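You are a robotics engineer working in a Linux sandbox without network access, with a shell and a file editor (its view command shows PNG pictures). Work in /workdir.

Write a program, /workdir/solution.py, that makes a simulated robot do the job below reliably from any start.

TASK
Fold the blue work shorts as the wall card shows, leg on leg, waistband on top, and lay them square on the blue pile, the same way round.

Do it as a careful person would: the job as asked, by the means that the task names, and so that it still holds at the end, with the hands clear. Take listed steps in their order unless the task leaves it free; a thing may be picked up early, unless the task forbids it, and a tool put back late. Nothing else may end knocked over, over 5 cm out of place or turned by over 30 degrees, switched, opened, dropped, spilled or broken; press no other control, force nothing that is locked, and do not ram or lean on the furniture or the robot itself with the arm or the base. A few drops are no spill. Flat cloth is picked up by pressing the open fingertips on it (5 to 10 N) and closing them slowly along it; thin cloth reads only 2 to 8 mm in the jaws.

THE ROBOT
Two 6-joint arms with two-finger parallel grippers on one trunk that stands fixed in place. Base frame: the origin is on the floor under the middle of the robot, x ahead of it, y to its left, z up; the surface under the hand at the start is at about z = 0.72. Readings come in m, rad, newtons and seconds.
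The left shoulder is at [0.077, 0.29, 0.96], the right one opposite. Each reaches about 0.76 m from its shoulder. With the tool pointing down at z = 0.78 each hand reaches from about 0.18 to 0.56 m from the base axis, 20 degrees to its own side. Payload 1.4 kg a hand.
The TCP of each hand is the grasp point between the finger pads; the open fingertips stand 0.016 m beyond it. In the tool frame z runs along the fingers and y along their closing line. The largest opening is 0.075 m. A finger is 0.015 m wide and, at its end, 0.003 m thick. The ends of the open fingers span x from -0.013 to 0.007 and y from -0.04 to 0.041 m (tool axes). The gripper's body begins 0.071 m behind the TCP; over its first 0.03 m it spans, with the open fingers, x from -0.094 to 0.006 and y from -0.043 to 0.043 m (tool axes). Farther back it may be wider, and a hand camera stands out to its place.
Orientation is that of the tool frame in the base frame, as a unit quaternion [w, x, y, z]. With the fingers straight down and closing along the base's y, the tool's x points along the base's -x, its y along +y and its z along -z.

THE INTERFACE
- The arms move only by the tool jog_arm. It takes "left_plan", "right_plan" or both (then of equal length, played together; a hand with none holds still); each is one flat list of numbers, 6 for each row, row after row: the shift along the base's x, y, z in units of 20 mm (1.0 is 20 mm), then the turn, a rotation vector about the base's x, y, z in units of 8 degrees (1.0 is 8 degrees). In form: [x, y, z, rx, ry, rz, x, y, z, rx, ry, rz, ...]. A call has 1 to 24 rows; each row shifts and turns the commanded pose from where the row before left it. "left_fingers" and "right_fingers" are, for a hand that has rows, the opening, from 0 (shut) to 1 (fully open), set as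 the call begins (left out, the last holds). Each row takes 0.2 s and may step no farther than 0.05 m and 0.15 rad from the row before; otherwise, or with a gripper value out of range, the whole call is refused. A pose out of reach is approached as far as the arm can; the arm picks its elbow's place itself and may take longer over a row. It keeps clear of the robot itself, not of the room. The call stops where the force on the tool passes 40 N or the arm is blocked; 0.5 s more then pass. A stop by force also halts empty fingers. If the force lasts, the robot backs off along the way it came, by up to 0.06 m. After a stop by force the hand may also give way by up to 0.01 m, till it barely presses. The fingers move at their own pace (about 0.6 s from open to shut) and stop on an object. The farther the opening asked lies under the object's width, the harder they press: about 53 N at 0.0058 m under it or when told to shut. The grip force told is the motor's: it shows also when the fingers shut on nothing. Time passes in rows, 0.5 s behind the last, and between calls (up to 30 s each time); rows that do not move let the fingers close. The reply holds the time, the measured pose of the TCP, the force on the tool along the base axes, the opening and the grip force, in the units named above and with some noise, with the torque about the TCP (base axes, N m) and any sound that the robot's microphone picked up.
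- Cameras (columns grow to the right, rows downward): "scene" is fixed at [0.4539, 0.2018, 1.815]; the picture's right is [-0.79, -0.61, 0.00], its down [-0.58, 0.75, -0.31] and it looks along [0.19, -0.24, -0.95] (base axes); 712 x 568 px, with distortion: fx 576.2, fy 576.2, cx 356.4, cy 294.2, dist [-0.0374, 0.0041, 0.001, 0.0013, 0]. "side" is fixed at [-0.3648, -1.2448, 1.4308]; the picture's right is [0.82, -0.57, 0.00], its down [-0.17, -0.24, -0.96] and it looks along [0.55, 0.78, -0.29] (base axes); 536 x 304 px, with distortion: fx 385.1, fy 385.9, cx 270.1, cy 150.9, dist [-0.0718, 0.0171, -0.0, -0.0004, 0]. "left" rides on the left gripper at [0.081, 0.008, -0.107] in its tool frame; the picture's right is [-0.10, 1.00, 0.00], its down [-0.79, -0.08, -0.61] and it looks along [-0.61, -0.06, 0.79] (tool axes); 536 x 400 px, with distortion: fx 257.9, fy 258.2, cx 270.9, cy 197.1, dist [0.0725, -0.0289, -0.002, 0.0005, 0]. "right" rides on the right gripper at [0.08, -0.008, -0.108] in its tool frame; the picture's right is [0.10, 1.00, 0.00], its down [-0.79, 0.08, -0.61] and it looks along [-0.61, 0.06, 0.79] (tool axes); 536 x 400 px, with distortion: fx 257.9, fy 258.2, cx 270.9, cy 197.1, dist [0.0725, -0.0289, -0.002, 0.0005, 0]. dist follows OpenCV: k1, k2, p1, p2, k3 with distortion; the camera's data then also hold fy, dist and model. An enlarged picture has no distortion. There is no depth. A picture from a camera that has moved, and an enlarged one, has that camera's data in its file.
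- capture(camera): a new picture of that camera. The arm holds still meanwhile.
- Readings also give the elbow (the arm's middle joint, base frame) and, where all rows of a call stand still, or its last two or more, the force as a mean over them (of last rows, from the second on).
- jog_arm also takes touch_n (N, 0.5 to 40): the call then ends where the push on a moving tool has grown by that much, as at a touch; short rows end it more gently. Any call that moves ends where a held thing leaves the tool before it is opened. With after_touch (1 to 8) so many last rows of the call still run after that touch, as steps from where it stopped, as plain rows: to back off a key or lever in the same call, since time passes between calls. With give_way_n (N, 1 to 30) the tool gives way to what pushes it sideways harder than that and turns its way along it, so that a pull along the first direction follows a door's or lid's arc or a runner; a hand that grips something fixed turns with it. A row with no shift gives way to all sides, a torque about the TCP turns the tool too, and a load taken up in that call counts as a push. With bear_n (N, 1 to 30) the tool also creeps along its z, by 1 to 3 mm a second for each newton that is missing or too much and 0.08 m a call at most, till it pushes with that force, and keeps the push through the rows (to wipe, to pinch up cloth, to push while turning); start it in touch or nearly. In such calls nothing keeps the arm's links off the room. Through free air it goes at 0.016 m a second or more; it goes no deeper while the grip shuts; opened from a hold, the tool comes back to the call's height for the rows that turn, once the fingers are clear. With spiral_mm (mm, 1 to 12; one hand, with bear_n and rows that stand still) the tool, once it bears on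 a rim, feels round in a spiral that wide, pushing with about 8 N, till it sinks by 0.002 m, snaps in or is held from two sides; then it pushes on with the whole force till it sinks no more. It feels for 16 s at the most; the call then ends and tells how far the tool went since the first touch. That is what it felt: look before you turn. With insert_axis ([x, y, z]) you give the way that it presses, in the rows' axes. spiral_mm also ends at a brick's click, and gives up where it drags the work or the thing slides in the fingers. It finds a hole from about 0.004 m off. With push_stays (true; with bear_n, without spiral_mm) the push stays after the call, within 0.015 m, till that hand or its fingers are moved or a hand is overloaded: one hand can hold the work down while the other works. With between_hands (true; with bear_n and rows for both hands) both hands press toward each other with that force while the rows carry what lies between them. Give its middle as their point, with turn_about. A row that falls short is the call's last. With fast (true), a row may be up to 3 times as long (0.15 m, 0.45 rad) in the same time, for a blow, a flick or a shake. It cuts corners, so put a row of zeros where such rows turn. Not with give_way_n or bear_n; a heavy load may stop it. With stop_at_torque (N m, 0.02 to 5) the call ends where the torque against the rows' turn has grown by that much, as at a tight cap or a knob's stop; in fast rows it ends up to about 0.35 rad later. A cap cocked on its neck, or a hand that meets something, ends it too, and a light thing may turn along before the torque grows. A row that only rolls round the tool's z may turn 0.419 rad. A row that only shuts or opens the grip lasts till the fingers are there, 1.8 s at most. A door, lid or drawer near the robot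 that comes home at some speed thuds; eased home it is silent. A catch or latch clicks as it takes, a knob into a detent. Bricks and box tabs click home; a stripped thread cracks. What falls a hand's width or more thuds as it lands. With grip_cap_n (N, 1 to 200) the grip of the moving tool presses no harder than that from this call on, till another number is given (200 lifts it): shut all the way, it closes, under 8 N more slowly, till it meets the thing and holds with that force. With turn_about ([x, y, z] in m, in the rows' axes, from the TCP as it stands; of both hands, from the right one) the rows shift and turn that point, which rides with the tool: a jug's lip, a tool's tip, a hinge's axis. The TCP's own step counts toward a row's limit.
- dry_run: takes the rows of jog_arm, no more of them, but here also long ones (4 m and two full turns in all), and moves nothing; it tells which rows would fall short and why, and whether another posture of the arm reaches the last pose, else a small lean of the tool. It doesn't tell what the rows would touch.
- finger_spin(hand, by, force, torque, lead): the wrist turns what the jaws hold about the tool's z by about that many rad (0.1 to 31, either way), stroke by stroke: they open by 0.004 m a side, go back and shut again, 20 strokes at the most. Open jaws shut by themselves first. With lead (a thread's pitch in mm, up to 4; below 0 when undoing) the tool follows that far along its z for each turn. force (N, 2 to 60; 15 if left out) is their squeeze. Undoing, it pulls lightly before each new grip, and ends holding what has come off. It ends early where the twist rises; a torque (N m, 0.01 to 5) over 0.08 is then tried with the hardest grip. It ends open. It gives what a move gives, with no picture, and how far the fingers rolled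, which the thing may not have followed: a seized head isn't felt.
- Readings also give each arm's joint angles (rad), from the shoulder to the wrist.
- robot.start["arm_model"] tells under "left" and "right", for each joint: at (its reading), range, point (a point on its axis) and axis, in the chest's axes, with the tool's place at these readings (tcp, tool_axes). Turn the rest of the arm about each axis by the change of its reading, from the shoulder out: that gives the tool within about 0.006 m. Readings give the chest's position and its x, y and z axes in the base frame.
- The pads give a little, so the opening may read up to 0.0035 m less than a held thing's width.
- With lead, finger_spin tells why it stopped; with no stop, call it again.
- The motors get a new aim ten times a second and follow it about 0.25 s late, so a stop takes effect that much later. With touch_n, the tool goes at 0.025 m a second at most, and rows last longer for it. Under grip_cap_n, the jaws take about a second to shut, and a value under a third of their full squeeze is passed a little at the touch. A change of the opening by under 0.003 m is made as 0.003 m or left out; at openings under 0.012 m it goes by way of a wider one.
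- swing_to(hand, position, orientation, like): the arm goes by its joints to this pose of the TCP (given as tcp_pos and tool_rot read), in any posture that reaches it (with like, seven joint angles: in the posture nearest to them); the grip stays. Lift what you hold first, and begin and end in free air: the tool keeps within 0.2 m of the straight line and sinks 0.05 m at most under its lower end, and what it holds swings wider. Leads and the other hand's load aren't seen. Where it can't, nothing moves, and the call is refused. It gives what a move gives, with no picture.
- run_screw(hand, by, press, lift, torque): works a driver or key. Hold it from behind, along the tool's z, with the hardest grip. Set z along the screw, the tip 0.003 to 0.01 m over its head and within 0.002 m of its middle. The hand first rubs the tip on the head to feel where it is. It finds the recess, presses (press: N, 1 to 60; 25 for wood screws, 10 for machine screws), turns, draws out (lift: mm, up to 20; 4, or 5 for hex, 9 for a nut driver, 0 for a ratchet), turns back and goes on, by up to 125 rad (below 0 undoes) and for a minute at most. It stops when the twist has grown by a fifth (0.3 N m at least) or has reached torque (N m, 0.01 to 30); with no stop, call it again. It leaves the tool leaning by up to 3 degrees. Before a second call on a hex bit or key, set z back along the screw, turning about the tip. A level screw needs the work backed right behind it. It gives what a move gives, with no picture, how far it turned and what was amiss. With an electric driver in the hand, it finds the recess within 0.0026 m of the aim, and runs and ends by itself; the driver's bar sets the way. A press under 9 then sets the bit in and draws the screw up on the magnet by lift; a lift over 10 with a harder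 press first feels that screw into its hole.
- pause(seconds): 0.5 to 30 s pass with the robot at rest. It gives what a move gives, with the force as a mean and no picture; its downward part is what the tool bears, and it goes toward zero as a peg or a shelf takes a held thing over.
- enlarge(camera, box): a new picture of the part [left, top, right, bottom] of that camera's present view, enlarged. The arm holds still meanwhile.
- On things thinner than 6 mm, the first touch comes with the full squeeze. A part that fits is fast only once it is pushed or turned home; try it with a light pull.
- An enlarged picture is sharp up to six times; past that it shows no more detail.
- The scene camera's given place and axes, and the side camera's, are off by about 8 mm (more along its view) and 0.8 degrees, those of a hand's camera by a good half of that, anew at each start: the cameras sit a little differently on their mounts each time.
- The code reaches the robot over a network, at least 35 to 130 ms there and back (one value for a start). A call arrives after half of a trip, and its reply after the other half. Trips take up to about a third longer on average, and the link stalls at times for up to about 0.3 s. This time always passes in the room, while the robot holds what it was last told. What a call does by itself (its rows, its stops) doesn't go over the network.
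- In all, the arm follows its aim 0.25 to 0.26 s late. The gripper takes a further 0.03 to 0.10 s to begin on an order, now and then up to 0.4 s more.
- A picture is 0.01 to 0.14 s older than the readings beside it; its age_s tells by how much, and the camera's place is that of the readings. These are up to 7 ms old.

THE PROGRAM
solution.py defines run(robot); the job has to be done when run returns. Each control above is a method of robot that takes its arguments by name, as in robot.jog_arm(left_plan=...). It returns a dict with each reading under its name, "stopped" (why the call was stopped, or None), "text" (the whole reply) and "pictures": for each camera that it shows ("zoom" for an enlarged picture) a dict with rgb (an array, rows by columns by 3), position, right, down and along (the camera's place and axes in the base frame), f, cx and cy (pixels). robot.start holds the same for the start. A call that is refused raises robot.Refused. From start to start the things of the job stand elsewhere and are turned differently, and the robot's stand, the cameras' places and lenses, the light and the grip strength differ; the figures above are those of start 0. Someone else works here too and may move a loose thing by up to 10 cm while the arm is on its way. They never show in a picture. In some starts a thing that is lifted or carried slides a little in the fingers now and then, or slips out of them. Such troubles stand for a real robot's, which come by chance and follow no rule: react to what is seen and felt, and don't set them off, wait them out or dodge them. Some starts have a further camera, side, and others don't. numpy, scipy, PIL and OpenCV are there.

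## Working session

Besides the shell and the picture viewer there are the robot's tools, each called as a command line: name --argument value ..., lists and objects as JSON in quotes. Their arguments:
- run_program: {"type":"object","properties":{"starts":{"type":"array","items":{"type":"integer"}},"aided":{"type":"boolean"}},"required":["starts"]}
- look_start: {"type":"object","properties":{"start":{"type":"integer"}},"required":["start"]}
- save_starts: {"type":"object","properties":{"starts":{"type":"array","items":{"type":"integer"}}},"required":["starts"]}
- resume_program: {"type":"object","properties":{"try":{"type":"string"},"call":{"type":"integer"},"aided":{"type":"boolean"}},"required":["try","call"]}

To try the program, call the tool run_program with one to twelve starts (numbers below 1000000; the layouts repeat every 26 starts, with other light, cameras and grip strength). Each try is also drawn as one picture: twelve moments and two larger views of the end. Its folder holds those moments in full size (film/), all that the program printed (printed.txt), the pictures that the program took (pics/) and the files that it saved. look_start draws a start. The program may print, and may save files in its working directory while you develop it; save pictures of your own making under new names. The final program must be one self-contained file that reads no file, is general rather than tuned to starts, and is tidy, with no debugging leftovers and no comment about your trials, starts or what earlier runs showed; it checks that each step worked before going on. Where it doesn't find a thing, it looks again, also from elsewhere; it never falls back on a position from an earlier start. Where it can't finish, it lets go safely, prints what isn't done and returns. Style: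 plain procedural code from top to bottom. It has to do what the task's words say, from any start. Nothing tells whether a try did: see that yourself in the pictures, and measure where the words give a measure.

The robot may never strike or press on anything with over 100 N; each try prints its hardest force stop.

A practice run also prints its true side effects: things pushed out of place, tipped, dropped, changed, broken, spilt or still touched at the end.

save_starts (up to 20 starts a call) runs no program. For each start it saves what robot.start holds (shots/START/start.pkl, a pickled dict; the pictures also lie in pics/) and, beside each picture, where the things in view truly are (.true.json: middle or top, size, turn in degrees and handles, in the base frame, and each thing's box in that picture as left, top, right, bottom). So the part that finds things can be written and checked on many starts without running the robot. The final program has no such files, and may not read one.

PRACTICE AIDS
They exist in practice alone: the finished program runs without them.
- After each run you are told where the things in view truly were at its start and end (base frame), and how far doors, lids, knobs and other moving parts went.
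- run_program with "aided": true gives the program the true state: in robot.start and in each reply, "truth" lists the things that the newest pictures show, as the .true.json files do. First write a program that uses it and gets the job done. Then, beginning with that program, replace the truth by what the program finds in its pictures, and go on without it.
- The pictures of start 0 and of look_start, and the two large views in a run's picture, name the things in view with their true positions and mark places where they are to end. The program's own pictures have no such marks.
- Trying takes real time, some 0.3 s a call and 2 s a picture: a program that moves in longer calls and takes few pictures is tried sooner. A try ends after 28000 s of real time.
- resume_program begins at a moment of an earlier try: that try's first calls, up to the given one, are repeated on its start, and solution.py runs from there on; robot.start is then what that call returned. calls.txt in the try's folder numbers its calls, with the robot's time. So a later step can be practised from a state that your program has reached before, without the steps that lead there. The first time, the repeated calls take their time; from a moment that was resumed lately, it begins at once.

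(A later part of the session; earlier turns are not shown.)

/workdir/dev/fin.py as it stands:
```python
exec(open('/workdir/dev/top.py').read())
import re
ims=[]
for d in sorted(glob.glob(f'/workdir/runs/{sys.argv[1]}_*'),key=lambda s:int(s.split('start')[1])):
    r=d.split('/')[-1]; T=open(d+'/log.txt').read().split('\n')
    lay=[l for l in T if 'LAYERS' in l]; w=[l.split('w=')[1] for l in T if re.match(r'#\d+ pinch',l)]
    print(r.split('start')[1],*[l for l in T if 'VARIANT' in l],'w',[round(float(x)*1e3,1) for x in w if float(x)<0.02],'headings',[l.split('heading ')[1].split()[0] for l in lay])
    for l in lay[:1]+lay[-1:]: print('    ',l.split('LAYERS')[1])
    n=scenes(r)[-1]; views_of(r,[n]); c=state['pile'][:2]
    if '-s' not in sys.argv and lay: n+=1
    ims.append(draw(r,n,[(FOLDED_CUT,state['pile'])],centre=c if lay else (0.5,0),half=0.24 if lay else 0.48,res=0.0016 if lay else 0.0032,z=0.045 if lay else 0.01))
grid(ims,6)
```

View /workdir/out/a.png

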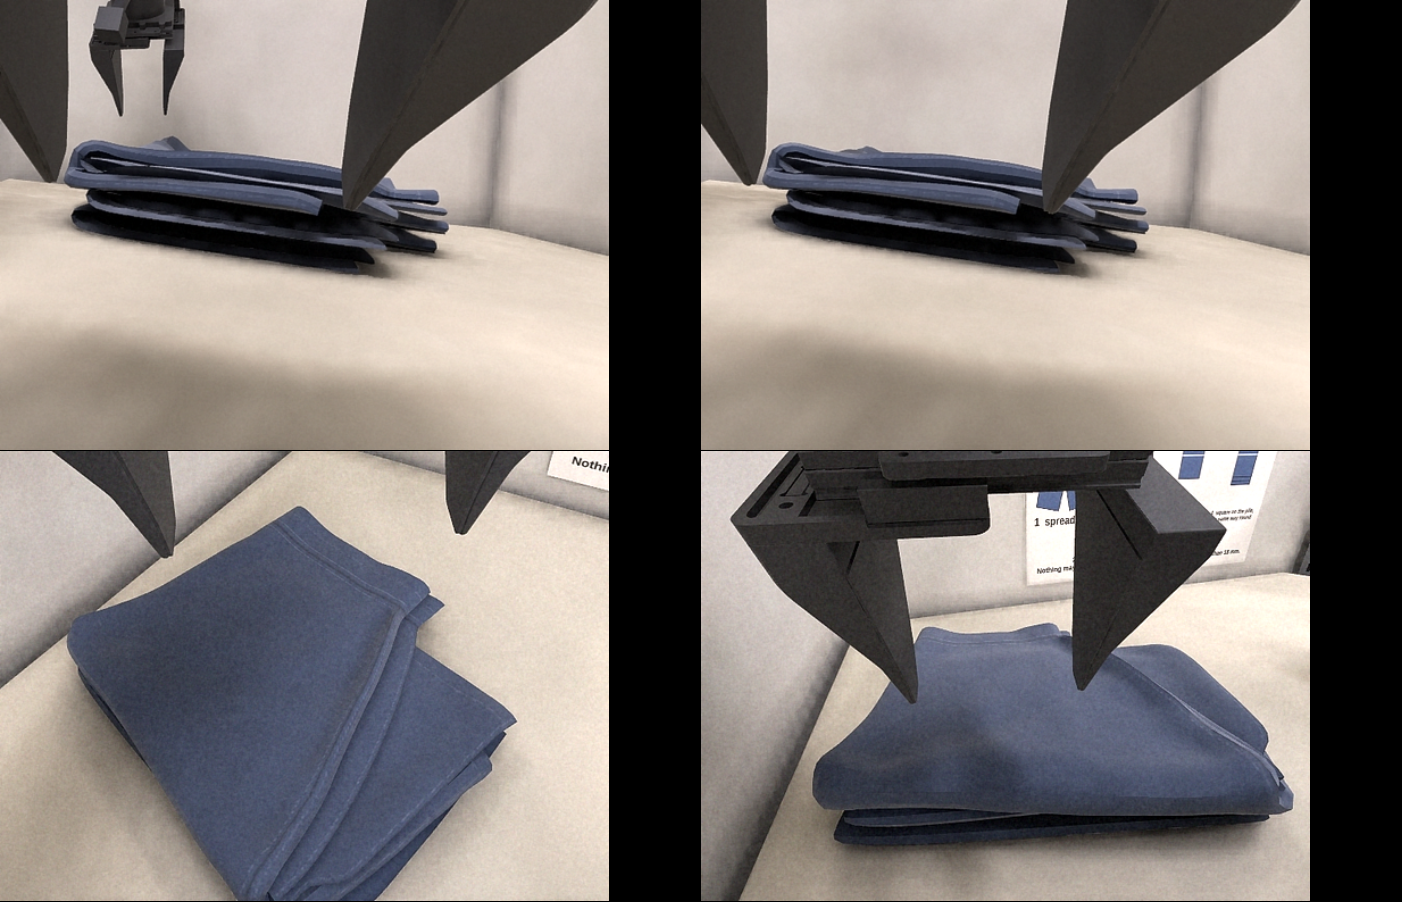

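```bash
cd /workdir && python dev/mk.py dev
```

```text
(no output)
```

run_program --starts '[26,27,28,29,31,32,35,36,38,41,44,45]' --aided true

```text
start 26: the program ran to its end; ended at 221 s after 172 calls; force stops 0; side effects: none; picture: runs/050_start26/film.png
truly, at the start (base frame, m): blue work shorts middle [0.415, -0.03, 0.723], its own corners (two of the hem, then the upper outer ends) [[0.185, 0.293, 0.727], [0.169, -0.341, 0.727], [0.651, -0.234, 0.727], [0.661, 0.158, 0.731]], the middle of its top edge [0.657, -0.036, 0.722], 100% lying open
truly, at the end (base frame, m): blue work shorts middle [0.397, 0.565, 0.761], its own corners (two of the hem, then the upper outer ends) [[0.483, 0.403, 0.754], [0.517, 0.42, 0.749], [0.557, 0.529, 0.754], [0.553, 0.538, 0.77]], the middle of its top edge [0.519, 0.722, 0.759], 31% lying open
truly, parts that move: door lever turns from 0 (shut) to 40 (open) degrees: -0 at the start, -0 to -0 on the way, -0 at the end
Not done: laying square on the pile; the shorts stick out over the pile.

start 27: the program ran to its end; ended at 217 s after 171 calls; force stops 0; side effects: none; picture: runs/050_start27/film.png
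truly, at the start (base frame, m): blue work shorts middle [0.457, -0.032, 0.723], its own corners (two of the hem, then the upper outer ends) [[0.203, 0.272, 0.727], [0.236, -0.361, 0.726], [0.708, -0.218, 0.727], [0.688, 0.174, 0.731]], the middle of its top edge [0.699, -0.02, 0.722], 100% lying open
truly, at the end (base frame, m): blue work shorts middle [0.471, 0.533, 0.761], its own corners (two of the hem, then the upper outer ends) [[0.547, 0.361, 0.762], [0.57, 0.379, 0.759], [0.618, 0.49, 0.754], [0.626, 0.482, 0.766]], the middle of its top edge [0.61, 0.67, 0.773], 32% lying open; folded blue work shorts middle [0.486, 0.506, 0.744], turned -86.0 degrees; folded blue work shorts middle [0.467, 0.505, 0.728], turned -89.0 degrees
truly, parts that move: door lever turns from 0 (shut) to 40 (open) degrees: -0 at the start, -0 to -0 on the way, -0 at the end
The shorts lie folded on the pile.

start 28: the program ran to its end; ended at 215 s after 171 calls; force stops 0; side effects: none; picture: runs/050_start28/film.png
truly, at the start (base frame, m): blue work shorts middle [0.459, -0.123, 0.723], its own corners (two of the hem, then the upper outer ends) [[0.221, 0.194, 0.726], [0.222, -0.441, 0.726], [0.701, -0.321, 0.727], [0.7, 0.072, 0.731]], the middle of its top edge [0.701, -0.123, 0.722], 100% lying open
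truly, at the end (base frame, m): blue work shorts middle [0.402, 0.47, 0.761], its own corners (two of the hem, then the upper outer ends) [[0.456, 0.288, 0.753], [0.494, 0.302, 0.756], [0.551, 0.41, 0.756], [0.554, 0.423, 0.769]], the middle of its top edge [0.546, 0.607, 0.759], 31% lying open; folded blue work shorts middle [0.419, 0.443, 0.744], turned -89.0 degrees; folded blue work shorts middle [0.4, 0.44, 0.728], turned -91.0 degrees; door lever middle [-0.011, 0.666, 1.021], turned to -0.0 degrees (shut 0.0, open 40.0)
truly, parts that move: door lever turns from 0 (shut) to 40 (open) degrees: -0 at the start, -0 to -0 on the way, -0 at the end
The shorts lie folded on the pile.

start 29: the program ran to its end; ended at 217 s after 171 calls; force stops 0; side effects: none; picture: runs/050_start29/film.png
truly, at the start (base frame, m): blue work shorts middle [0.477, 0.014, 0.723], its own corners (two of the hem, then the upper outer ends) [[0.225, 0.32, 0.726], [0.254, -0.314, 0.726], [0.727, -0.173, 0.727], [0.709, 0.219, 0.731]], the middle of its top edge [0.719, 0.025, 0.722], 100% lying open
truly, at the end (base frame, m): blue work shorts middle [0.492, 0.57, 0.76], its own corners (two of the hem, then the upper outer ends) [[0.536, 0.382, 0.756], [0.567, 0.402, 0.743], [0.637, 0.504, 0.748], [0.63, 0.507, 0.767]], the middle of its top edge [0.646, 0.694, 0.752], 31% lying open; folded blue work shorts middle [0.489, 0.534, 0.744], turned -99.0 degrees; folded blue work shorts middle [0.473, 0.544, 0.728], turned -102.0 degrees
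truly, parts that move: door lever turns from 0 (shut) to 40 (open) degrees: -0 at the start, -0 to -0 on the way, -0 at the end
The shorts lie folded on the pile.

start 31: the program ran to its end; ended at 244 s after 175 calls; force stops 0; side effects: none; picture: runs/050_start31/film.png
truly, at the start (base frame, m): blue work shorts middle [0.548, 0.026, 0.723], its own corners (two of the hem, then the upper outer ends) [[0.315, 0.346, 0.727], [0.306, -0.288, 0.727], [0.787, -0.176, 0.727], [0.792, 0.217, 0.731]], the middle of its top edge [0.79, 0.022, 0.722], 100% lying open; 22 mm equal elbow middle [0.604, -0.496, 1.048], turned -106.0 degrees
truly, at the end (base frame, m): blue work shorts middle [0.471, 0.596, 0.761], its own corners (two of the hem, then the upper outer ends) [[0.516, 0.403, 0.753], [0.532, 0.407, 0.761], [0.625, 0.544, 0.757], [0.609, 0.535, 0.767]], the middle of its top edge [0.622, 0.729, 0.767], 32% lying open; folded blue work shorts middle [0.485, 0.569, 0.744], turned -93.0 degrees; folded blue work shorts middle [0.464, 0.572, 0.728], turned -96.0 degrees; door lever middle [0.039, 0.816, 1.021], turned to -0.0 degrees (shut 0.0, open 40.0)
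truly, parts that move: door lever turns from 0 (shut) to 40 (open) degrees: -0 at the start, -0 to -0 on the way, -0 at the end
The shorts lie folded on the pile.

start 32: the program ran to its end; ended at 226 s after 171 calls; force stops 0; side effects: none; picture: runs/050_start32/film.png
truly, at the start (base frame, m): blue work shorts middle [0.464, -0.032, 0.723], its own corners (two of the hem, then the upper outer ends) [[0.233, 0.29, 0.726], [0.22, -0.344, 0.726], [0.701, -0.235, 0.727], [0.709, 0.157, 0.731]], the middle of its top edge [0.706, -0.037, 0.722], 100% lying open
truly, at the end (base frame, m): blue work shorts middle [0.403, 0.538, 0.761], its own corners (two of the hem, then the upper outer ends) [[0.497, 0.382, 0.755], [0.516, 0.4, 0.761], [0.564, 0.5, 0.755], [0.561, 0.512, 0.772]], the middle of its top edge [0.526, 0.694, 0.761], 31% lying open; folded blue work shorts middle [0.418, 0.518, 0.744], turned -80.0 degrees; folded blue work shorts middle [0.401, 0.52, 0.728], turned -83.0 degrees; door lever middle [-0.011, 0.766, 1.021], turned to -0.0 degrees (shut 0.0, open 40.0)
truly, parts that move: door lever turns from 0 (shut) to 40 (open) degrees: -0 at the start, -0 to -0 on the way, -0 at the end
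The shorts lie folded on the pile.

start 35: the program ran to its end; ended at 231 s after 180 calls; force stops 0; side effects: none; picture: runs/050_start35/film.png
truly, at the start (base frame, m): blue work shorts middle [0.496, 0.024, 0.723], its own corners (two of the hem, then the upper outer ends) [[0.252, 0.336, 0.726], [0.264, -0.298, 0.726], [0.741, -0.17, 0.727], [0.733, 0.223, 0.731]], the middle of its top edge [0.738, 0.029, 0.722], 100% lying open
truly, at the end (base frame, m): blue work shorts middle [0.38, 0.6, 0.761], its own corners (two of the hem, then the upper outer ends) [[0.44, 0.418, 0.746], [0.457, 0.436, 0.757], [0.532, 0.552, 0.755], [0.522, 0.529, 0.762]], the middle of its top edge [0.529, 0.724, 0.774], 32% lying open; folded blue work shorts middle [0.388, 0.593, 0.744], turned -88.0 degrees; folded blue work shorts middle [0.369, 0.59, 0.728], turned -91.0 degrees; door lever middle [-0.011, 0.816, 1.021], turned to -0.0 degrees (shut 0.0, open 40.0)
truly, parts that move: door lever turns from 0 (shut) to 40 (open) degrees: -0 at the start, -0 to -0 on the way, -0 at the end
The shorts lie folded on the pile.

start 36: the program ran to its end; ended at 232 s after 172 calls; force stops 0; side effects: none; picture: runs/050_start36/film.png
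truly, at the start (base frame, m): blue work shorts middle [0.441, -0.037, 0.723], its own corners (two of the hem, then the upper outer ends) [[0.216, 0.289, 0.726], [0.191, -0.345, 0.726], [0.675, -0.245, 0.727], [0.689, 0.148, 0.731]], the middle of its top edge [0.683, -0.046, 0.722], 100% lying open
truly, at the end (base frame, m): blue work shorts middle [0.344, 0.56, 0.761], its own corners (two of the hem, then the upper outer ends) [[0.421, 0.402, 0.751], [0.445, 0.397, 0.754], [0.487, 0.493, 0.755], [0.486, 0.522, 0.777]], the middle of its top edge [0.478, 0.692, 0.755], 30% lying open; folded blue work shorts middle [0.345, 0.532, 0.744], turned -87.0 degrees; 22 mm equal elbow middle [0.525, -0.605, 1.048], turned -12.0 degrees
truly, parts that move: door lever turns from 0 (shut) to 40 (open) degrees: -0 at the start, -0 to -0 on the way, -0 at the end
Not done: laying square on the pile; the shorts stick out over the pile.

start 38: the program ran to its end; ended at 226 s after 171 calls; force stops 0; side effects: none; picture: runs/050_start38/film.png
truly, at the start (base frame, m): blue work shorts middle [0.421, -0.055, 0.723], its own corners (two of the hem, then the upper outer ends) [[0.183, 0.262, 0.726], [0.183, -0.372, 0.726], [0.662, -0.254, 0.727], [0.662, 0.139, 0.731]], the middle of its top edge [0.663, -0.055, 0.722], 100% lying open
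truly, at the end (base frame, m): blue work shorts middle [0.408, 0.473, 0.761], its own corners (two of the hem, then the upper outer ends) [[0.426, 0.279, 0.752], [0.445, 0.286, 0.76], [0.549, 0.391, 0.757], [0.544, 0.401, 0.774]], the middle of its top edge [0.579, 0.581, 0.761], 32% lying open; folded blue work shorts middle [0.412, 0.443, 0.744], turned -100.0 degrees; folded blue work shorts middle [0.397, 0.454, 0.728], turned -103.0 degrees
truly, parts that move: door lever turns from 0 (shut) to 40 (open) degrees: -0 at the start, -0 to -0 on the way, -0 at the end
The shorts lie folded on the pile.

start 41: the program ran to its end; ended at 225 s after 171 calls; force stops 0; side effects: none; picture: runs/050_start41/film.png
truly, at the start (base frame, m): blue work shorts middle [0.507, -0.14, 0.723], its own corners (two of the hem, then the upper outer ends) [[0.258, 0.168, 0.726], [0.28, -0.465, 0.726], [0.755, -0.33, 0.727], [0.741, 0.062, 0.731]], the middle of its top edge [0.749, -0.132, 0.722], 100% lying open
truly, at the end (base frame, m): blue work shorts middle [0.372, 0.438, 0.761], its own corners (two of the hem, then the upper outer ends) [[0.409, 0.251, 0.753], [0.459, 0.267, 0.756], [0.522, 0.371, 0.757], [0.524, 0.387, 0.77]], the middle of its top edge [0.524, 0.567, 0.757], 32% lying open; folded blue work shorts middle [0.392, 0.414, 0.744], turned -89.0 degrees; folded blue work shorts middle [0.372, 0.411, 0.728], turned -92.0 degrees; door lever middle [-0.011, 0.666, 1.021], turned to -0.0 degrees (shut 0.0, open 40.0)
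truly, parts that move: door lever turns from 0 (shut) to 40 (open) degrees: -0 at the start, -0 to -0 on the way, -0 at the end
The shorts lie folded on the pile.

start 44: the program ran to its end; ended at 218 s after 171 calls; force stops 0; side effects: none; picture: runs/050_start44/film.png
truly, at the start (base frame, m): blue work shorts middle [0.441, -0.081, 0.723], its own corners (two of the hem, then the upper outer ends) [[0.192, 0.227, 0.727], [0.214, -0.406, 0.727], [0.689, -0.271, 0.727], [0.675, 0.121, 0.731]], the middle of its top edge [0.683, -0.073, 0.722], 100% lying open
truly, at the end (base frame, m): blue work shorts middle [0.353, 0.495, 0.761], its own corners (two of the hem, then the upper outer ends) [[0.401, 0.311, 0.752], [0.414, 0.31, 0.748], [0.496, 0.426, 0.753], [0.486, 0.429, 0.772]], the middle of its top edge [0.506, 0.618, 0.762], 31% lying open; folded blue work shorts middle [0.366, 0.474, 0.744], turned -95.0 degrees; folded blue work shorts middle [0.346, 0.48, 0.728], turned -97.0 degrees
truly, parts that move: door lever turns from 0 (shut) to 40 (open) degrees: -0 at the start, -0 to -0 on the way, -0 at the end
The shorts lie folded on the pile.

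start 45: the program ran to its end; ended at 224 s after 171 calls; force stops 0; side effects: none; picture: runs/050_start45/film.png
truly, at the start (base frame, m): blue work shorts middle [0.434, 0.077, 0.723], its own corners (two of the hem, then the upper outer ends) [[0.202, 0.398, 0.726], [0.191, -0.236, 0.726], [0.672, -0.126, 0.727], [0.679, 0.267, 0.731]], the middle of its top edge [0.676, 0.073, 0.722], 100% lying open
truly, at the end (base frame, m): blue work shorts middle [0.387, 0.63, 0.761], its own corners (two of the hem, then the upper outer ends) [[0.451, 0.464, 0.753], [0.48, 0.459, 0.758], [0.54, 0.563, 0.758], [0.535, 0.585, 0.767]], the middle of its top edge [0.535, 0.76, 0.757], 31% lying open; folded blue work shorts middle [0.406, 0.598, 0.744], turned -85.0 degrees; folded blue work shorts middle [0.387, 0.597, 0.728], turned -87.0 degrees
truly, parts that move: door lever turns from 0 (shut) to 40 (open) degrees: -0 at the start, -0 to -0 on the way, -0 at the end
The shorts lie folded on the pile.
```

```bash
cd /workdir; R=$(ls runs | tail -1 | cut -c1-3); python dev/k11.py $R | sed 's/\. / /g; s/\.\]/]/g'; python dev/k10.py $R | grep start | sed 's/\. / /g; s/\.\]/]/g; s/shut.*w \([0-9]\)/w \1/; s/before.*after//'; python dev/fin.py $R > /dev/null; grep -h -E "FITS|STICKS" runs/${R}_*/log.txt | sed 's/.* //' | tr '\n' ' '
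```

```text
050_start26  headings [3.8 3.2 3.4] edges [ 7 23  9 19] size [-9 -8] mid [11 16] centre [-7 36] nl [-132  162] nr [-116 -114] own [-90 111] top 0.782
050_start27  headings [-0.3  0.3 -0.4] edges [ 4 10 -1  1] size [-5 -9] mid [2 5] centre [-13  28] nl [-133  154] nr [-135 -119] own [-87 120] top 0.778
050_start28  headings [ 1  -0.6  0 ] edges [ 4  3 -4  6] size [-8  4] mid [-0  5] centre [-17  27] nl [-135  164] nr [-135 -114] own [-88 116] top 0.782
050_start29  headings [5.2 5.4 3.1] edges [ 3 16 12 24] size [3 1] mid [ 8 11] centre [-3 36] nl [-136  158] nr [-122 -104] own [-87 113] top 0.782
050_start31  headings [ 1.5  0.5 -0.9] edges [12 -6  2  8] size [-8 15] mid [6 1] centre [-15  26] nl [-123  165] nr [-127 -118] own [-85 121] top 0.782
050_start32  headings [1  0.5 2.4] edges [ 7 11  2 -4] size [ -8 -15] mid [5 3] centre [-11  22] nl [-132  152] nr [-120 -126] own [-93 112] top 0.781
050_start35  headings [-2.6 -3.7 -3.5] edges [  2 -18   8 -15] size [-4 -3] mid [  7 -17] centre [-8  7] nl [-120  143] nr [-137 -127] own [-91 122] top 0.781
050_start36  headings [-0.4 -1.4 -1.2] edges [18 18  2  1] size [-18 -19] mid [11 10] centre [ 0 28] nl [-116  159] nr [-121  -97] own [-89 112] top 0.785
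050_start38  headings [ 0  -0   0.9] edges [ 9 -1  5  6] size [-4  7] mid [7 3] centre [-9 29] nl [-130  165] nr [-125 -112] own [-88 115] top 0.784
050_start41  headings [-1.3 -3.4 -4.6] edges [-14  -5  -2   8] size [3 6] mid [-8 -1] centre [-20  24] nl [-130  166] nr [-153 -117] own [-91 118] top 0.779
050_start44  headings [ 0.5 -0.1 -5.3] edges [-5 -1 -5 -2] size [-0 -1] mid [-5 -1] centre [-15  20] nl [-120  156] nr [-144  -99] own [-86 115] top 0.781
050_start45  headings [-4.2 -5.9 -5 ] edges [ 1 14  4 18] size [-15 -11] mid [ 4 14] centre [-16  34] nl [-114  177] nr [-138  -97] own [-94 115] top 0.786
[ 0.3 -0.4 -0.9 -6.2 -2.8  3.9  4.1] [2.4 2.9 3  6  9.6 5.7 8.5]
050_start26  est [3 1]  0.1 press [210 -39] [ 215 -240] w 8.3 6.5  B' [ 423 -301] B [ 384 -287] A [-3  8] line 2.0 206 | 1.7 189
050_start27  est [ 1 -1] -0.4 press [212 -39] [ 212 -242] w 8.5 7.6  B' [ 428 -304] B [ 403 -306] A [  9 -12] line 1.6 210 | 0.8 202
050_start28  est [2 1] -0.3 press [210 -35] [ 213 -243] w 8.2 9.9  B' [ 422 -307] B [ 383 -290] A [ 6 10] line 1.3 207 | 0.7 192
050_start29  est [-1  1] -0.2 press [211 -37] [ 214 -241] w 7.8 5.5  B' [ 420 -299] B [ 385 -303] A [-8 -1] line 2.2 205 | -0.5 198
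050_start31  est [ 1 -1] -0.5 press [215 -39] [ 213 -243] w 8.6 8.8  B' [ 383 -326] B [ 371 -304] A [-15 -10] line -1.4 196 | -1.2 190
050_start32  est [-0  3] -0.1 press [204 -35] [ 212 -239] w 9.0 7.4  B' [ 410 -289] B [ 390 -275] A [ 3 12] line 3.8 194 | 3.2 187
050_start35  est [-3  1] -0.8 press [208 -36] [ 209 -241] w 6.0 7.1  B' [ 406 -304] B [ 351 -289] A [-10 -26] line 1.4 200 | 1.9 170
050_start36  est [2 4] -0.1 press [212 -34] [ 215 -237] w 7.3 5.8  B' [ 445 -291] B [ 418 -278] A [ 3 25] line 3.1 214 | 2.6 204
050_start38  est [2 1] -0.1 press [210 -36] [ 212 -242] w 8.9 8.6  B' [ 389 -317] B [ 360 -285] A [-5  6] line -0.3 196 | 2.5 175
050_start41  est [2 2]  0.0 press [212 -35] [ 216 -240] w 8.3 10.5  B' [ 419 -305] B [ 369 -292] A [ 3 12] line 1.6 205 | 0.5 187
050_start44  est [1 1] -0.5 press [211 -36] [ 215 -239] w 8.9 7.3  B' [ 410 -314] B [ 394 -291] A [-8 -1] line 0.4 203 | 0.5 194
050_start45  est [3 1] -0.4 press [211 -36] [ 215 -238] w 7.4 8.2  B' [ 420 -303] B [ 384 -269] A [-3 21] line 1.8 205 | 3.4 185
0.85 0.92 1.9 30.0 0.84 0.93 4.2 11.3 0.84 0.91 4.1 15.6 0.87 0.93 2.8 23.4 0.69 0.85 8.4 11.1 0.81 0.92 2.7 13.7 0.79 0.87 7.0 17.8 0.78 0.84 2.0 29.8 0.74 0.88 1.4 4.6 0.84 0.94 1.2 11.1 0.82 0.93 2.5 12.1 0.81 0.9 2.8 12.4 
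```

View /workdir/out/a.png

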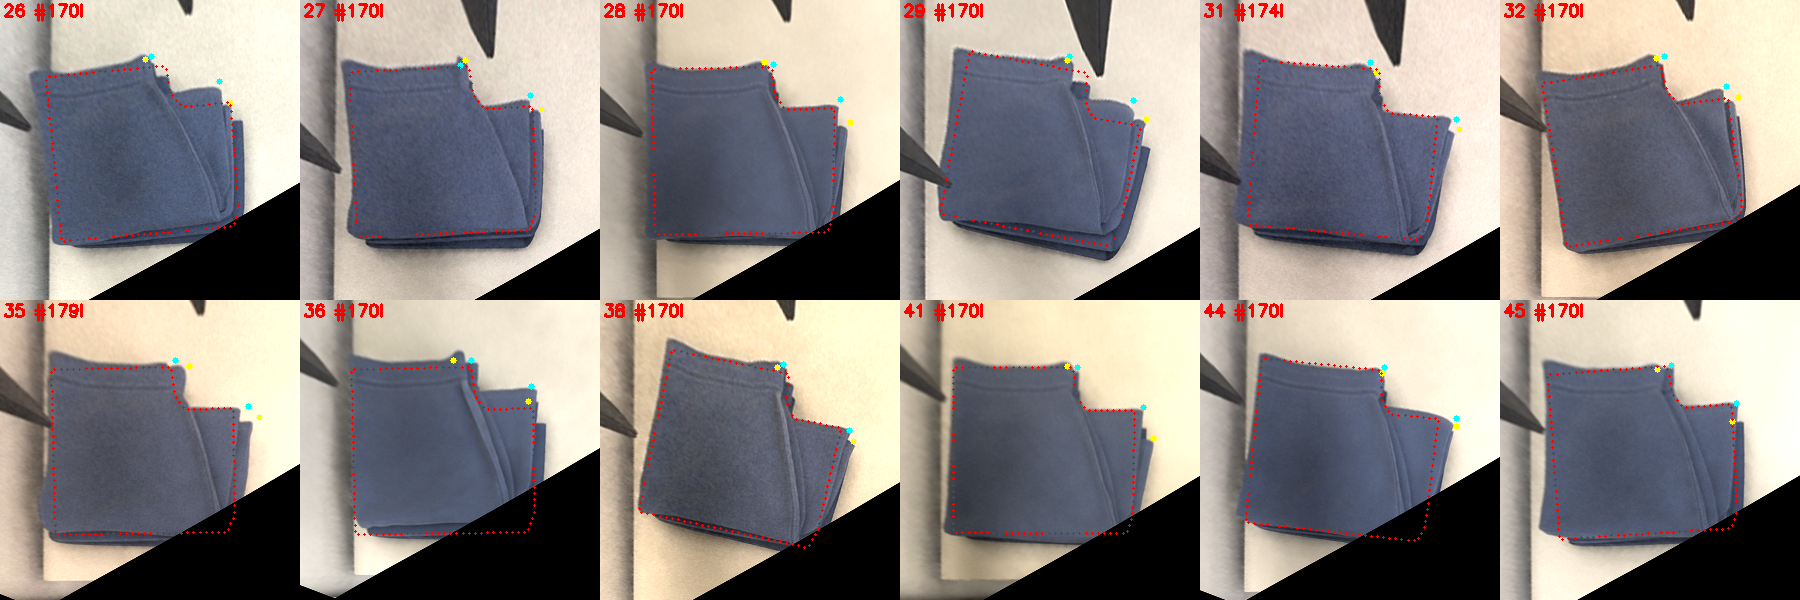

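```bash
cd /workdir; ls; wc -l src/*; cat dev/mk.py; cat src/a_base.py
```

```text
dev
out
pics
runs
shots
solution.py
src
start0
  244 src/a_base.py
  196 src/b_see.py
  450 src/c_steps.py
  890 total
import sys,glob,pickle,base64,os
# mk.py final | dev [entry.py] [RUN:CALL ...]
core=''.join(open(f).read() for f in sorted(glob.glob('/workdir/src/*.py')))
a=sys.argv[1:]
if a[0]=='final': out=core
else:
    out=core+open('/workdir/dev/dbg.py').read(); res=[]
    kf='/workdir/dev/keys.pkl'; K=pickle.load(open(kf,'rb')) if os.path.exists(kf) else {}
    for d in os.listdir('/workdir/shots'):
        if int(d) not in K: st=pickle.load(open(f'/workdir/shots/{d}/start.pkl','rb')); K[int(d)]=st['left_joint angles']+st['right_joint angles']+st['left_wrist_force']+st['right_wrist_force']+list(st['pictures']['scene']['position'])
    pickle.dump(K,open(kf,'wb')); K={k:[round(float(x),3) for x in v] for k,v in K.items()}
    out+=f'''
KEYS={K}
def start_number():
    st=state['robot'].start; v=np.r_[st['left_joint angles'],st['right_joint angles'],st['left_wrist_force'],st['right_wrist_force'],st['pictures']['scene']['position']]
    return min(KEYS,key=lambda k:(np.abs(v-KEYS[k])*np.r_[[1]*14,[0.002]*6,[1]*3]).sum())
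'''
    for x in a[1:]:
        if x.endswith('.py'): out+='\n'+open(x).read()
        else:
            run,n=x.split(':'); L=pickle.load(open(f'/workdir/runs/{run}/log.pkl','rb')); res.append((int(n),)+L['states'][int(n)])
    if res: out+='\nRESUME='+repr(base64.b64encode(pickle.dumps(res)))+'\n'
open('/workdir/solution.py','w').write(out); compile(out,'s','exec')
"""Fold the work shorts leg on leg, then in half, and lay them square on the pile.

Lengths are metres and angles degrees (joints: radians), in the base frame.
A hand pose is (fingertips, rotation).  A place on the table is (x, y, heading).
"""
import cv2
import numpy as np
from scipy.optimize import least_squares
from scipy.spatial.transform import Rotation

TABLE = 0.72
HANDS = ('left', 'right')
SIDE = {'left': 1, 'right': -1}
JOINTS = [0, 1, 3, 4, 5, 6]     # the entries of the joint readings that move
FINGERTIP = 0.016               # from the TCP to the fingertips
UP = np.array([0.0, 0.0, 1.0])

# The cut of the shorts: u from the hems to the waistband, v from the middle seam to the left.
LEFT_CUT = np.array([(0.189, 0), (0.183, 0.009), (0.165, 0.0175), (0, 0.035), (0, 0.3185), (0.17, 0.302),
                     (0.192, 0.286), (0.225, 0.284), (0.30, 0.266), (0.37, 0.238), (0.44, 0.198), (0.479, 0.197)])
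RIGHT_CUT = LEFT_CUT * (1, -1)
CROTCH, HEM_CORNER, WAIST_CORNER = LEFT_CUT[0], LEFT_CUT[4], LEFT_CUT[-1]
SPREAD_CUT = np.vstack([LEFT_CUT, RIGHT_CUT[:0:-1]])
STRIP_CUT = np.vstack([(0.189, -0.009), (0.17, -0.023), (0, -0.039), RIGHT_CUT[4:], (0.479, -0.005)])
# Folded pairs about their middle, the waistband toward +u: the upper and the lower one of the pile.
FOLDED_CUT = np.array([(0.135, 0.152), (0.131, -0.040), (0.087, -0.043), (0.062, -0.059), (0.061, -0.137),
                       (-0.11, -0.130), (-0.137, -0.119), (-0.129, 0.157)])
LOWER_CUT = np.array([(0.125, 0.150), (0.125, -0.039), (0.087, -0.040), (0.06, -0.056), (0.053, -0.151),
                      (-0.05, -0.145), (-0.11, -0.134), (-0.146, -0.110), (-0.133, 0.155)])
# The shorts as they come out of the second fold.
PACKET_CUT = np.array([(0.143, 0.160), (0.141, 0.09), (0.147, -0.046), (0.09, -0.051), (0.061, -0.068), (0.059, -0.148),
                       (0.02, -0.152), (-0.05, -0.146), (-0.12, -0.128), (-0.137, -0.115), (-0.13, 0.16)])
# A shape is a list of layers: (outline, height over the table).
SPREAD = [(SPREAD_CUT, 0.002), (SPREAD_CUT, 0.008)]
STRIP = [(STRIP_CUT, 0.003), (STRIP_CUT, 0.013)]
PACKET = [(PACKET_CUT, 0.006), (PACKET_CUT, 0.016)]
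PILE = [(FOLDED_CUT, 0.030), (LOWER_CUT, 0.008)]
FULL_PILE = PILE + [(PACKET_CUT, 0.036), (PACKET_CUT, 0.052)]

state = {}


class Trouble(Exception):
    """A step can't be done."""


class Slip(Trouble):
    """The cloth has left the fingers."""


# ---------------------------------------------------------------- geometry

def turned(vector):
    return Rotation.from_rotvec(vector).as_matrix()


def spin(angle):
    c, s = np.cos(np.radians(angle)), np.sin(np.radians(angle))
    return np.array([[c, -s], [s, c]])


def direction(vector):
    return np.degrees(np.arctan2(vector[1], vector[0]))


def wrap(angle):
    return (angle + 180) % 360 - 180


def on_table(place, points):
    """Points of a thing that lies at this place, in the base frame."""
    return np.asarray(points) @ spin(place[2]).T + place[:2]


def in_own(place, points):
    return (np.asarray(points) - place[:2]) @ spin(place[2])


def placed(point, spot, heading):
    """The place of a thing that has its own point at this spot."""
    return np.r_[spot - spin(heading) @ point, heading]


def outside(outline, points):
    """How far each point lies outside an outline (below 0: inside)."""
    sides = np.roll(outline, -1, 0) - outline
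    d = points[:, None] - outline
    along = np.clip((d * sides).sum(2) / (sides * sides).sum(1), 0, 1)
    distance = np.sqrt(((d - along[..., None] * sides) ** 2).sum(2).min(1))
    spans = (d[..., 1] < 0) != (d[..., 1] < sides[:, 1])
    before = (d[..., 0] * sides[:, 1] - d[..., 1] * sides[:, 0]) * np.sign(sides[:, 1]) < 0
    return np.where((spans & before).sum(1) % 2, -distance, distance)


def rim(outline):
    """Points a centimetre apart along an outline, and the outward normals there."""
    points, normals = [], []
    for a, b in zip(outline, np.roll(outline, -1, 0)):
        length = np.linalg.norm(b - a)
        n = max(1, round(length / 0.01))
        points += [a + (b - a) * (k + 0.5) / n for k in range(n)]
        normals += [spin(90) @ (b - a) / length] * n
    points, normals = np.array(points), np.array(normals)
    return points, normals * np.sign(outside(outline, points + 0.001 * normals))[:, None]


# ---------------------------------------------------------------- the arms

def forward(hand, q):
    """The TCP and the tool's rotation at these joint angles, with each joint's point and axis."""
    model = state['model'][hand]
    rotation, shift, points, axes = np.eye(3), state['chest'], [], []
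    for angle, j in zip(q, JOINTS):
        point, axis = np.array(model['point'][j]), np.array(model['axis'][j])
        points.append(rotation @ point + shift)
        axes.append(rotation @ axis)
        step = cv2.Rodrigues(axis / np.linalg.norm(axis) * (angle - model['at'][j]))[0]
        shift, rotation = shift + rotation @ (point - step @ point), rotation @ step
    return rotation @ model['tcp'] + shift, rotation @ np.transpose(model['tool_axes']), np.array(points), np.array(axes)


def inverse(hand, tips, tool, q):
    """The joint readings near q that bring a hand to a true pose, and whether the arm takes them with ease."""
    for _ in range(15):
        tcp, rotation, points, axes = forward(hand, q + state['errors'][hand][:6])
        error = np.r_[tips - FINGERTIP * tool[:, 2] - tcp, 0.2 * Rotation.from_matrix(tool @ rotation.T).as_rotvec()]
        if np.linalg.norm(error) < 0.001:
            break
        slope = np.vstack([np.cross(axes, tcp - points).T, 0.2 * axes.T])
        change = slope.T @ np.linalg.solve(slope @ slope.T + 1e-4 * np.eye(6), error)
        q = q + change * min(1, 0.4 / np.abs(change).max())
        q[2] = max(q[2], 0.5)
    low, high = np.array(state['model'][hand]['range'])[JOINTS].T
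    low[2] = 0.65               # a straighter elbow is weak
    return q, np.linalg.norm(error) < 0.002 and (q > low + 0.06).all() and (q < high - 0.06).all()


def misreading(hand, q, offsets):
    """The rotation and shift that take a pose as read at q to where it truly is."""
    read_at, read_tool = forward(hand, q)[:2]
    true_at, true_tool = forward(hand, q + offsets)[:2]
    rotation = true_tool @ read_tool.T
    return rotation, true_at - rotation @ read_at


def joints(hand):
    return np.array(state['reply'][hand + '_joint angles'])[JOINTS]


def as_read(hand):
    w, x, y, z = state['reply'][hand + '_tool_rot']
    return np.array(state['reply'][hand + '_tcp_pos']), Rotation.from_quat([x, y, z, w]).as_matrix()


def where(hand):
    """The true pose of a hand."""
    tcp, tool = as_read(hand)
    rotation, shift = misreading(hand, joints(hand), state['errors'][hand][:6])
    return rotation @ (tcp + FINGERTIP * tool[:, 2]) + shift, rotation @ tool


def take_stock(hands):
    """Count the next move from where the hands are, so that it makes up for their trailing."""
    for hand in hands:
        state['aim'][hand], state['command'][hand] = where(hand), as_read(hand)


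def leant(tool, angle, heading):
    """Swing the fingers toward a heading."""
    return turned(np.radians(angle) * np.r_[spin(heading) @ (0, -1), 0]) @ tool


def pose(spot, height, yaw, *leans):
    """A hand pose over a spot, with any number of leans (angle, heading)."""
    tool = turned(np.radians(yaw) * UP) @ np.diag([-1.0, 1.0, -1.0])
    for angle, heading in leans:
        tool = leant(tool, angle, heading)
    return np.r_[spot, TABLE + height], tool


def within_reach(hand, tips, tool):
    """The pose with the fingers swung away from the shoulder by as much as the arm needs to reach it."""
    outward = direction(tips[:2] - state['model'][hand]['point'][0][:2])
    for angle in range(0, 70, 3):
        if inverse(hand, tips, leant(tool, angle, outward), joints(hand))[1]:
            return tips, leant(tool, angle, outward)
    return tips, tool


def raised(poses, height):
    return {hand: (tips + height * UP, tool) for hand, (tips, tool) in poses.items()}


def shifted(poses, shifts):
    return {hand: (tips + shifts[hand], tool) for hand, (tips, tool) in poses.items()}


def aimed(hands):
    return {hand: state['aim'][hand] for hand in hands}


def width(hand):
    return state['reply'][hand + '_width']


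def move(way, step=0.045, fingers=None, **options):
    """Take the hands through a list of {hand: pose}; tell whether they got to the last one."""
    hands = list(way[0])
    poses = {hand: [state['aim'][hand]] for hand in hands}
    for goal in way:
        start = {hand: poses[hand][-1] for hand in hands}
        goal = {hand: within_reach(hand, *goal[hand]) for hand in hands}
        shift = {hand: goal[hand][0] - start[hand][0] for hand in hands}
        turn = {hand: Rotation.from_matrix(goal[hand][1] @ start[hand][1].T).as_rotvec() for hand in hands}
        n = int(max(max(np.linalg.norm(shift[hand]) / step, np.linalg.norm(turn[hand]) / 0.125) for hand in hands)) + 1
        for hand in hands:
            poses[hand] += [(start[hand][0] + shift[hand] * k / n, turned(turn[hand] * k / n) @ start[hand][1])
                            for k in range(1, n + 1)]
    for first in range(1, len(poses[hands[0]]), 24):
        plans = dict(options)
        for hand in hands:
            q, offsets, rows = joints(hand), state['errors'][hand][:6], []
            for tips, tool in poses[hand][first:first + 24]:
                q = inverse(hand, tips, tool, q)[0]
                rotation, shift = misreading(hand, q, offsets)
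                last_tcp, last_tool = state['command'][hand]
                row_shift = rotation.T @ (tips - FINGERTIP * tool[:, 2] - shift) - last_tcp
                row_turn = Rotation.from_matrix(rotation.T @ tool @ last_tool.T).as_rotvec()
                row_shift *= min(1, 0.049 / (np.linalg.norm(row_shift) + 1e-9))
                row_turn *= min(1, 0.148 / (np.linalg.norm(row_turn) + 1e-9))
                rows += [*(row_shift / 0.02), *(np.degrees(row_turn) / 8)]
                state['aim'][hand] = tips, tool
                state['command'][hand] = last_tcp + row_shift, turned(row_turn) @ last_tool
            plans[hand + '_plan'] = [float(value) for value in rows]
            if fingers is not None:
                plans[hand + '_fingers'] = fingers
        state['reply'] = state['robot'].jog_arm(**plans)
        short = max(np.linalg.norm(where(hand)[0] - state['aim'][hand][0]) for hand in hands)
        if state['reply']['stopped'] or short > (0.1 if 'bear_n' in options else 0.05):
            take_stock(hands)
            return False
    return True
```

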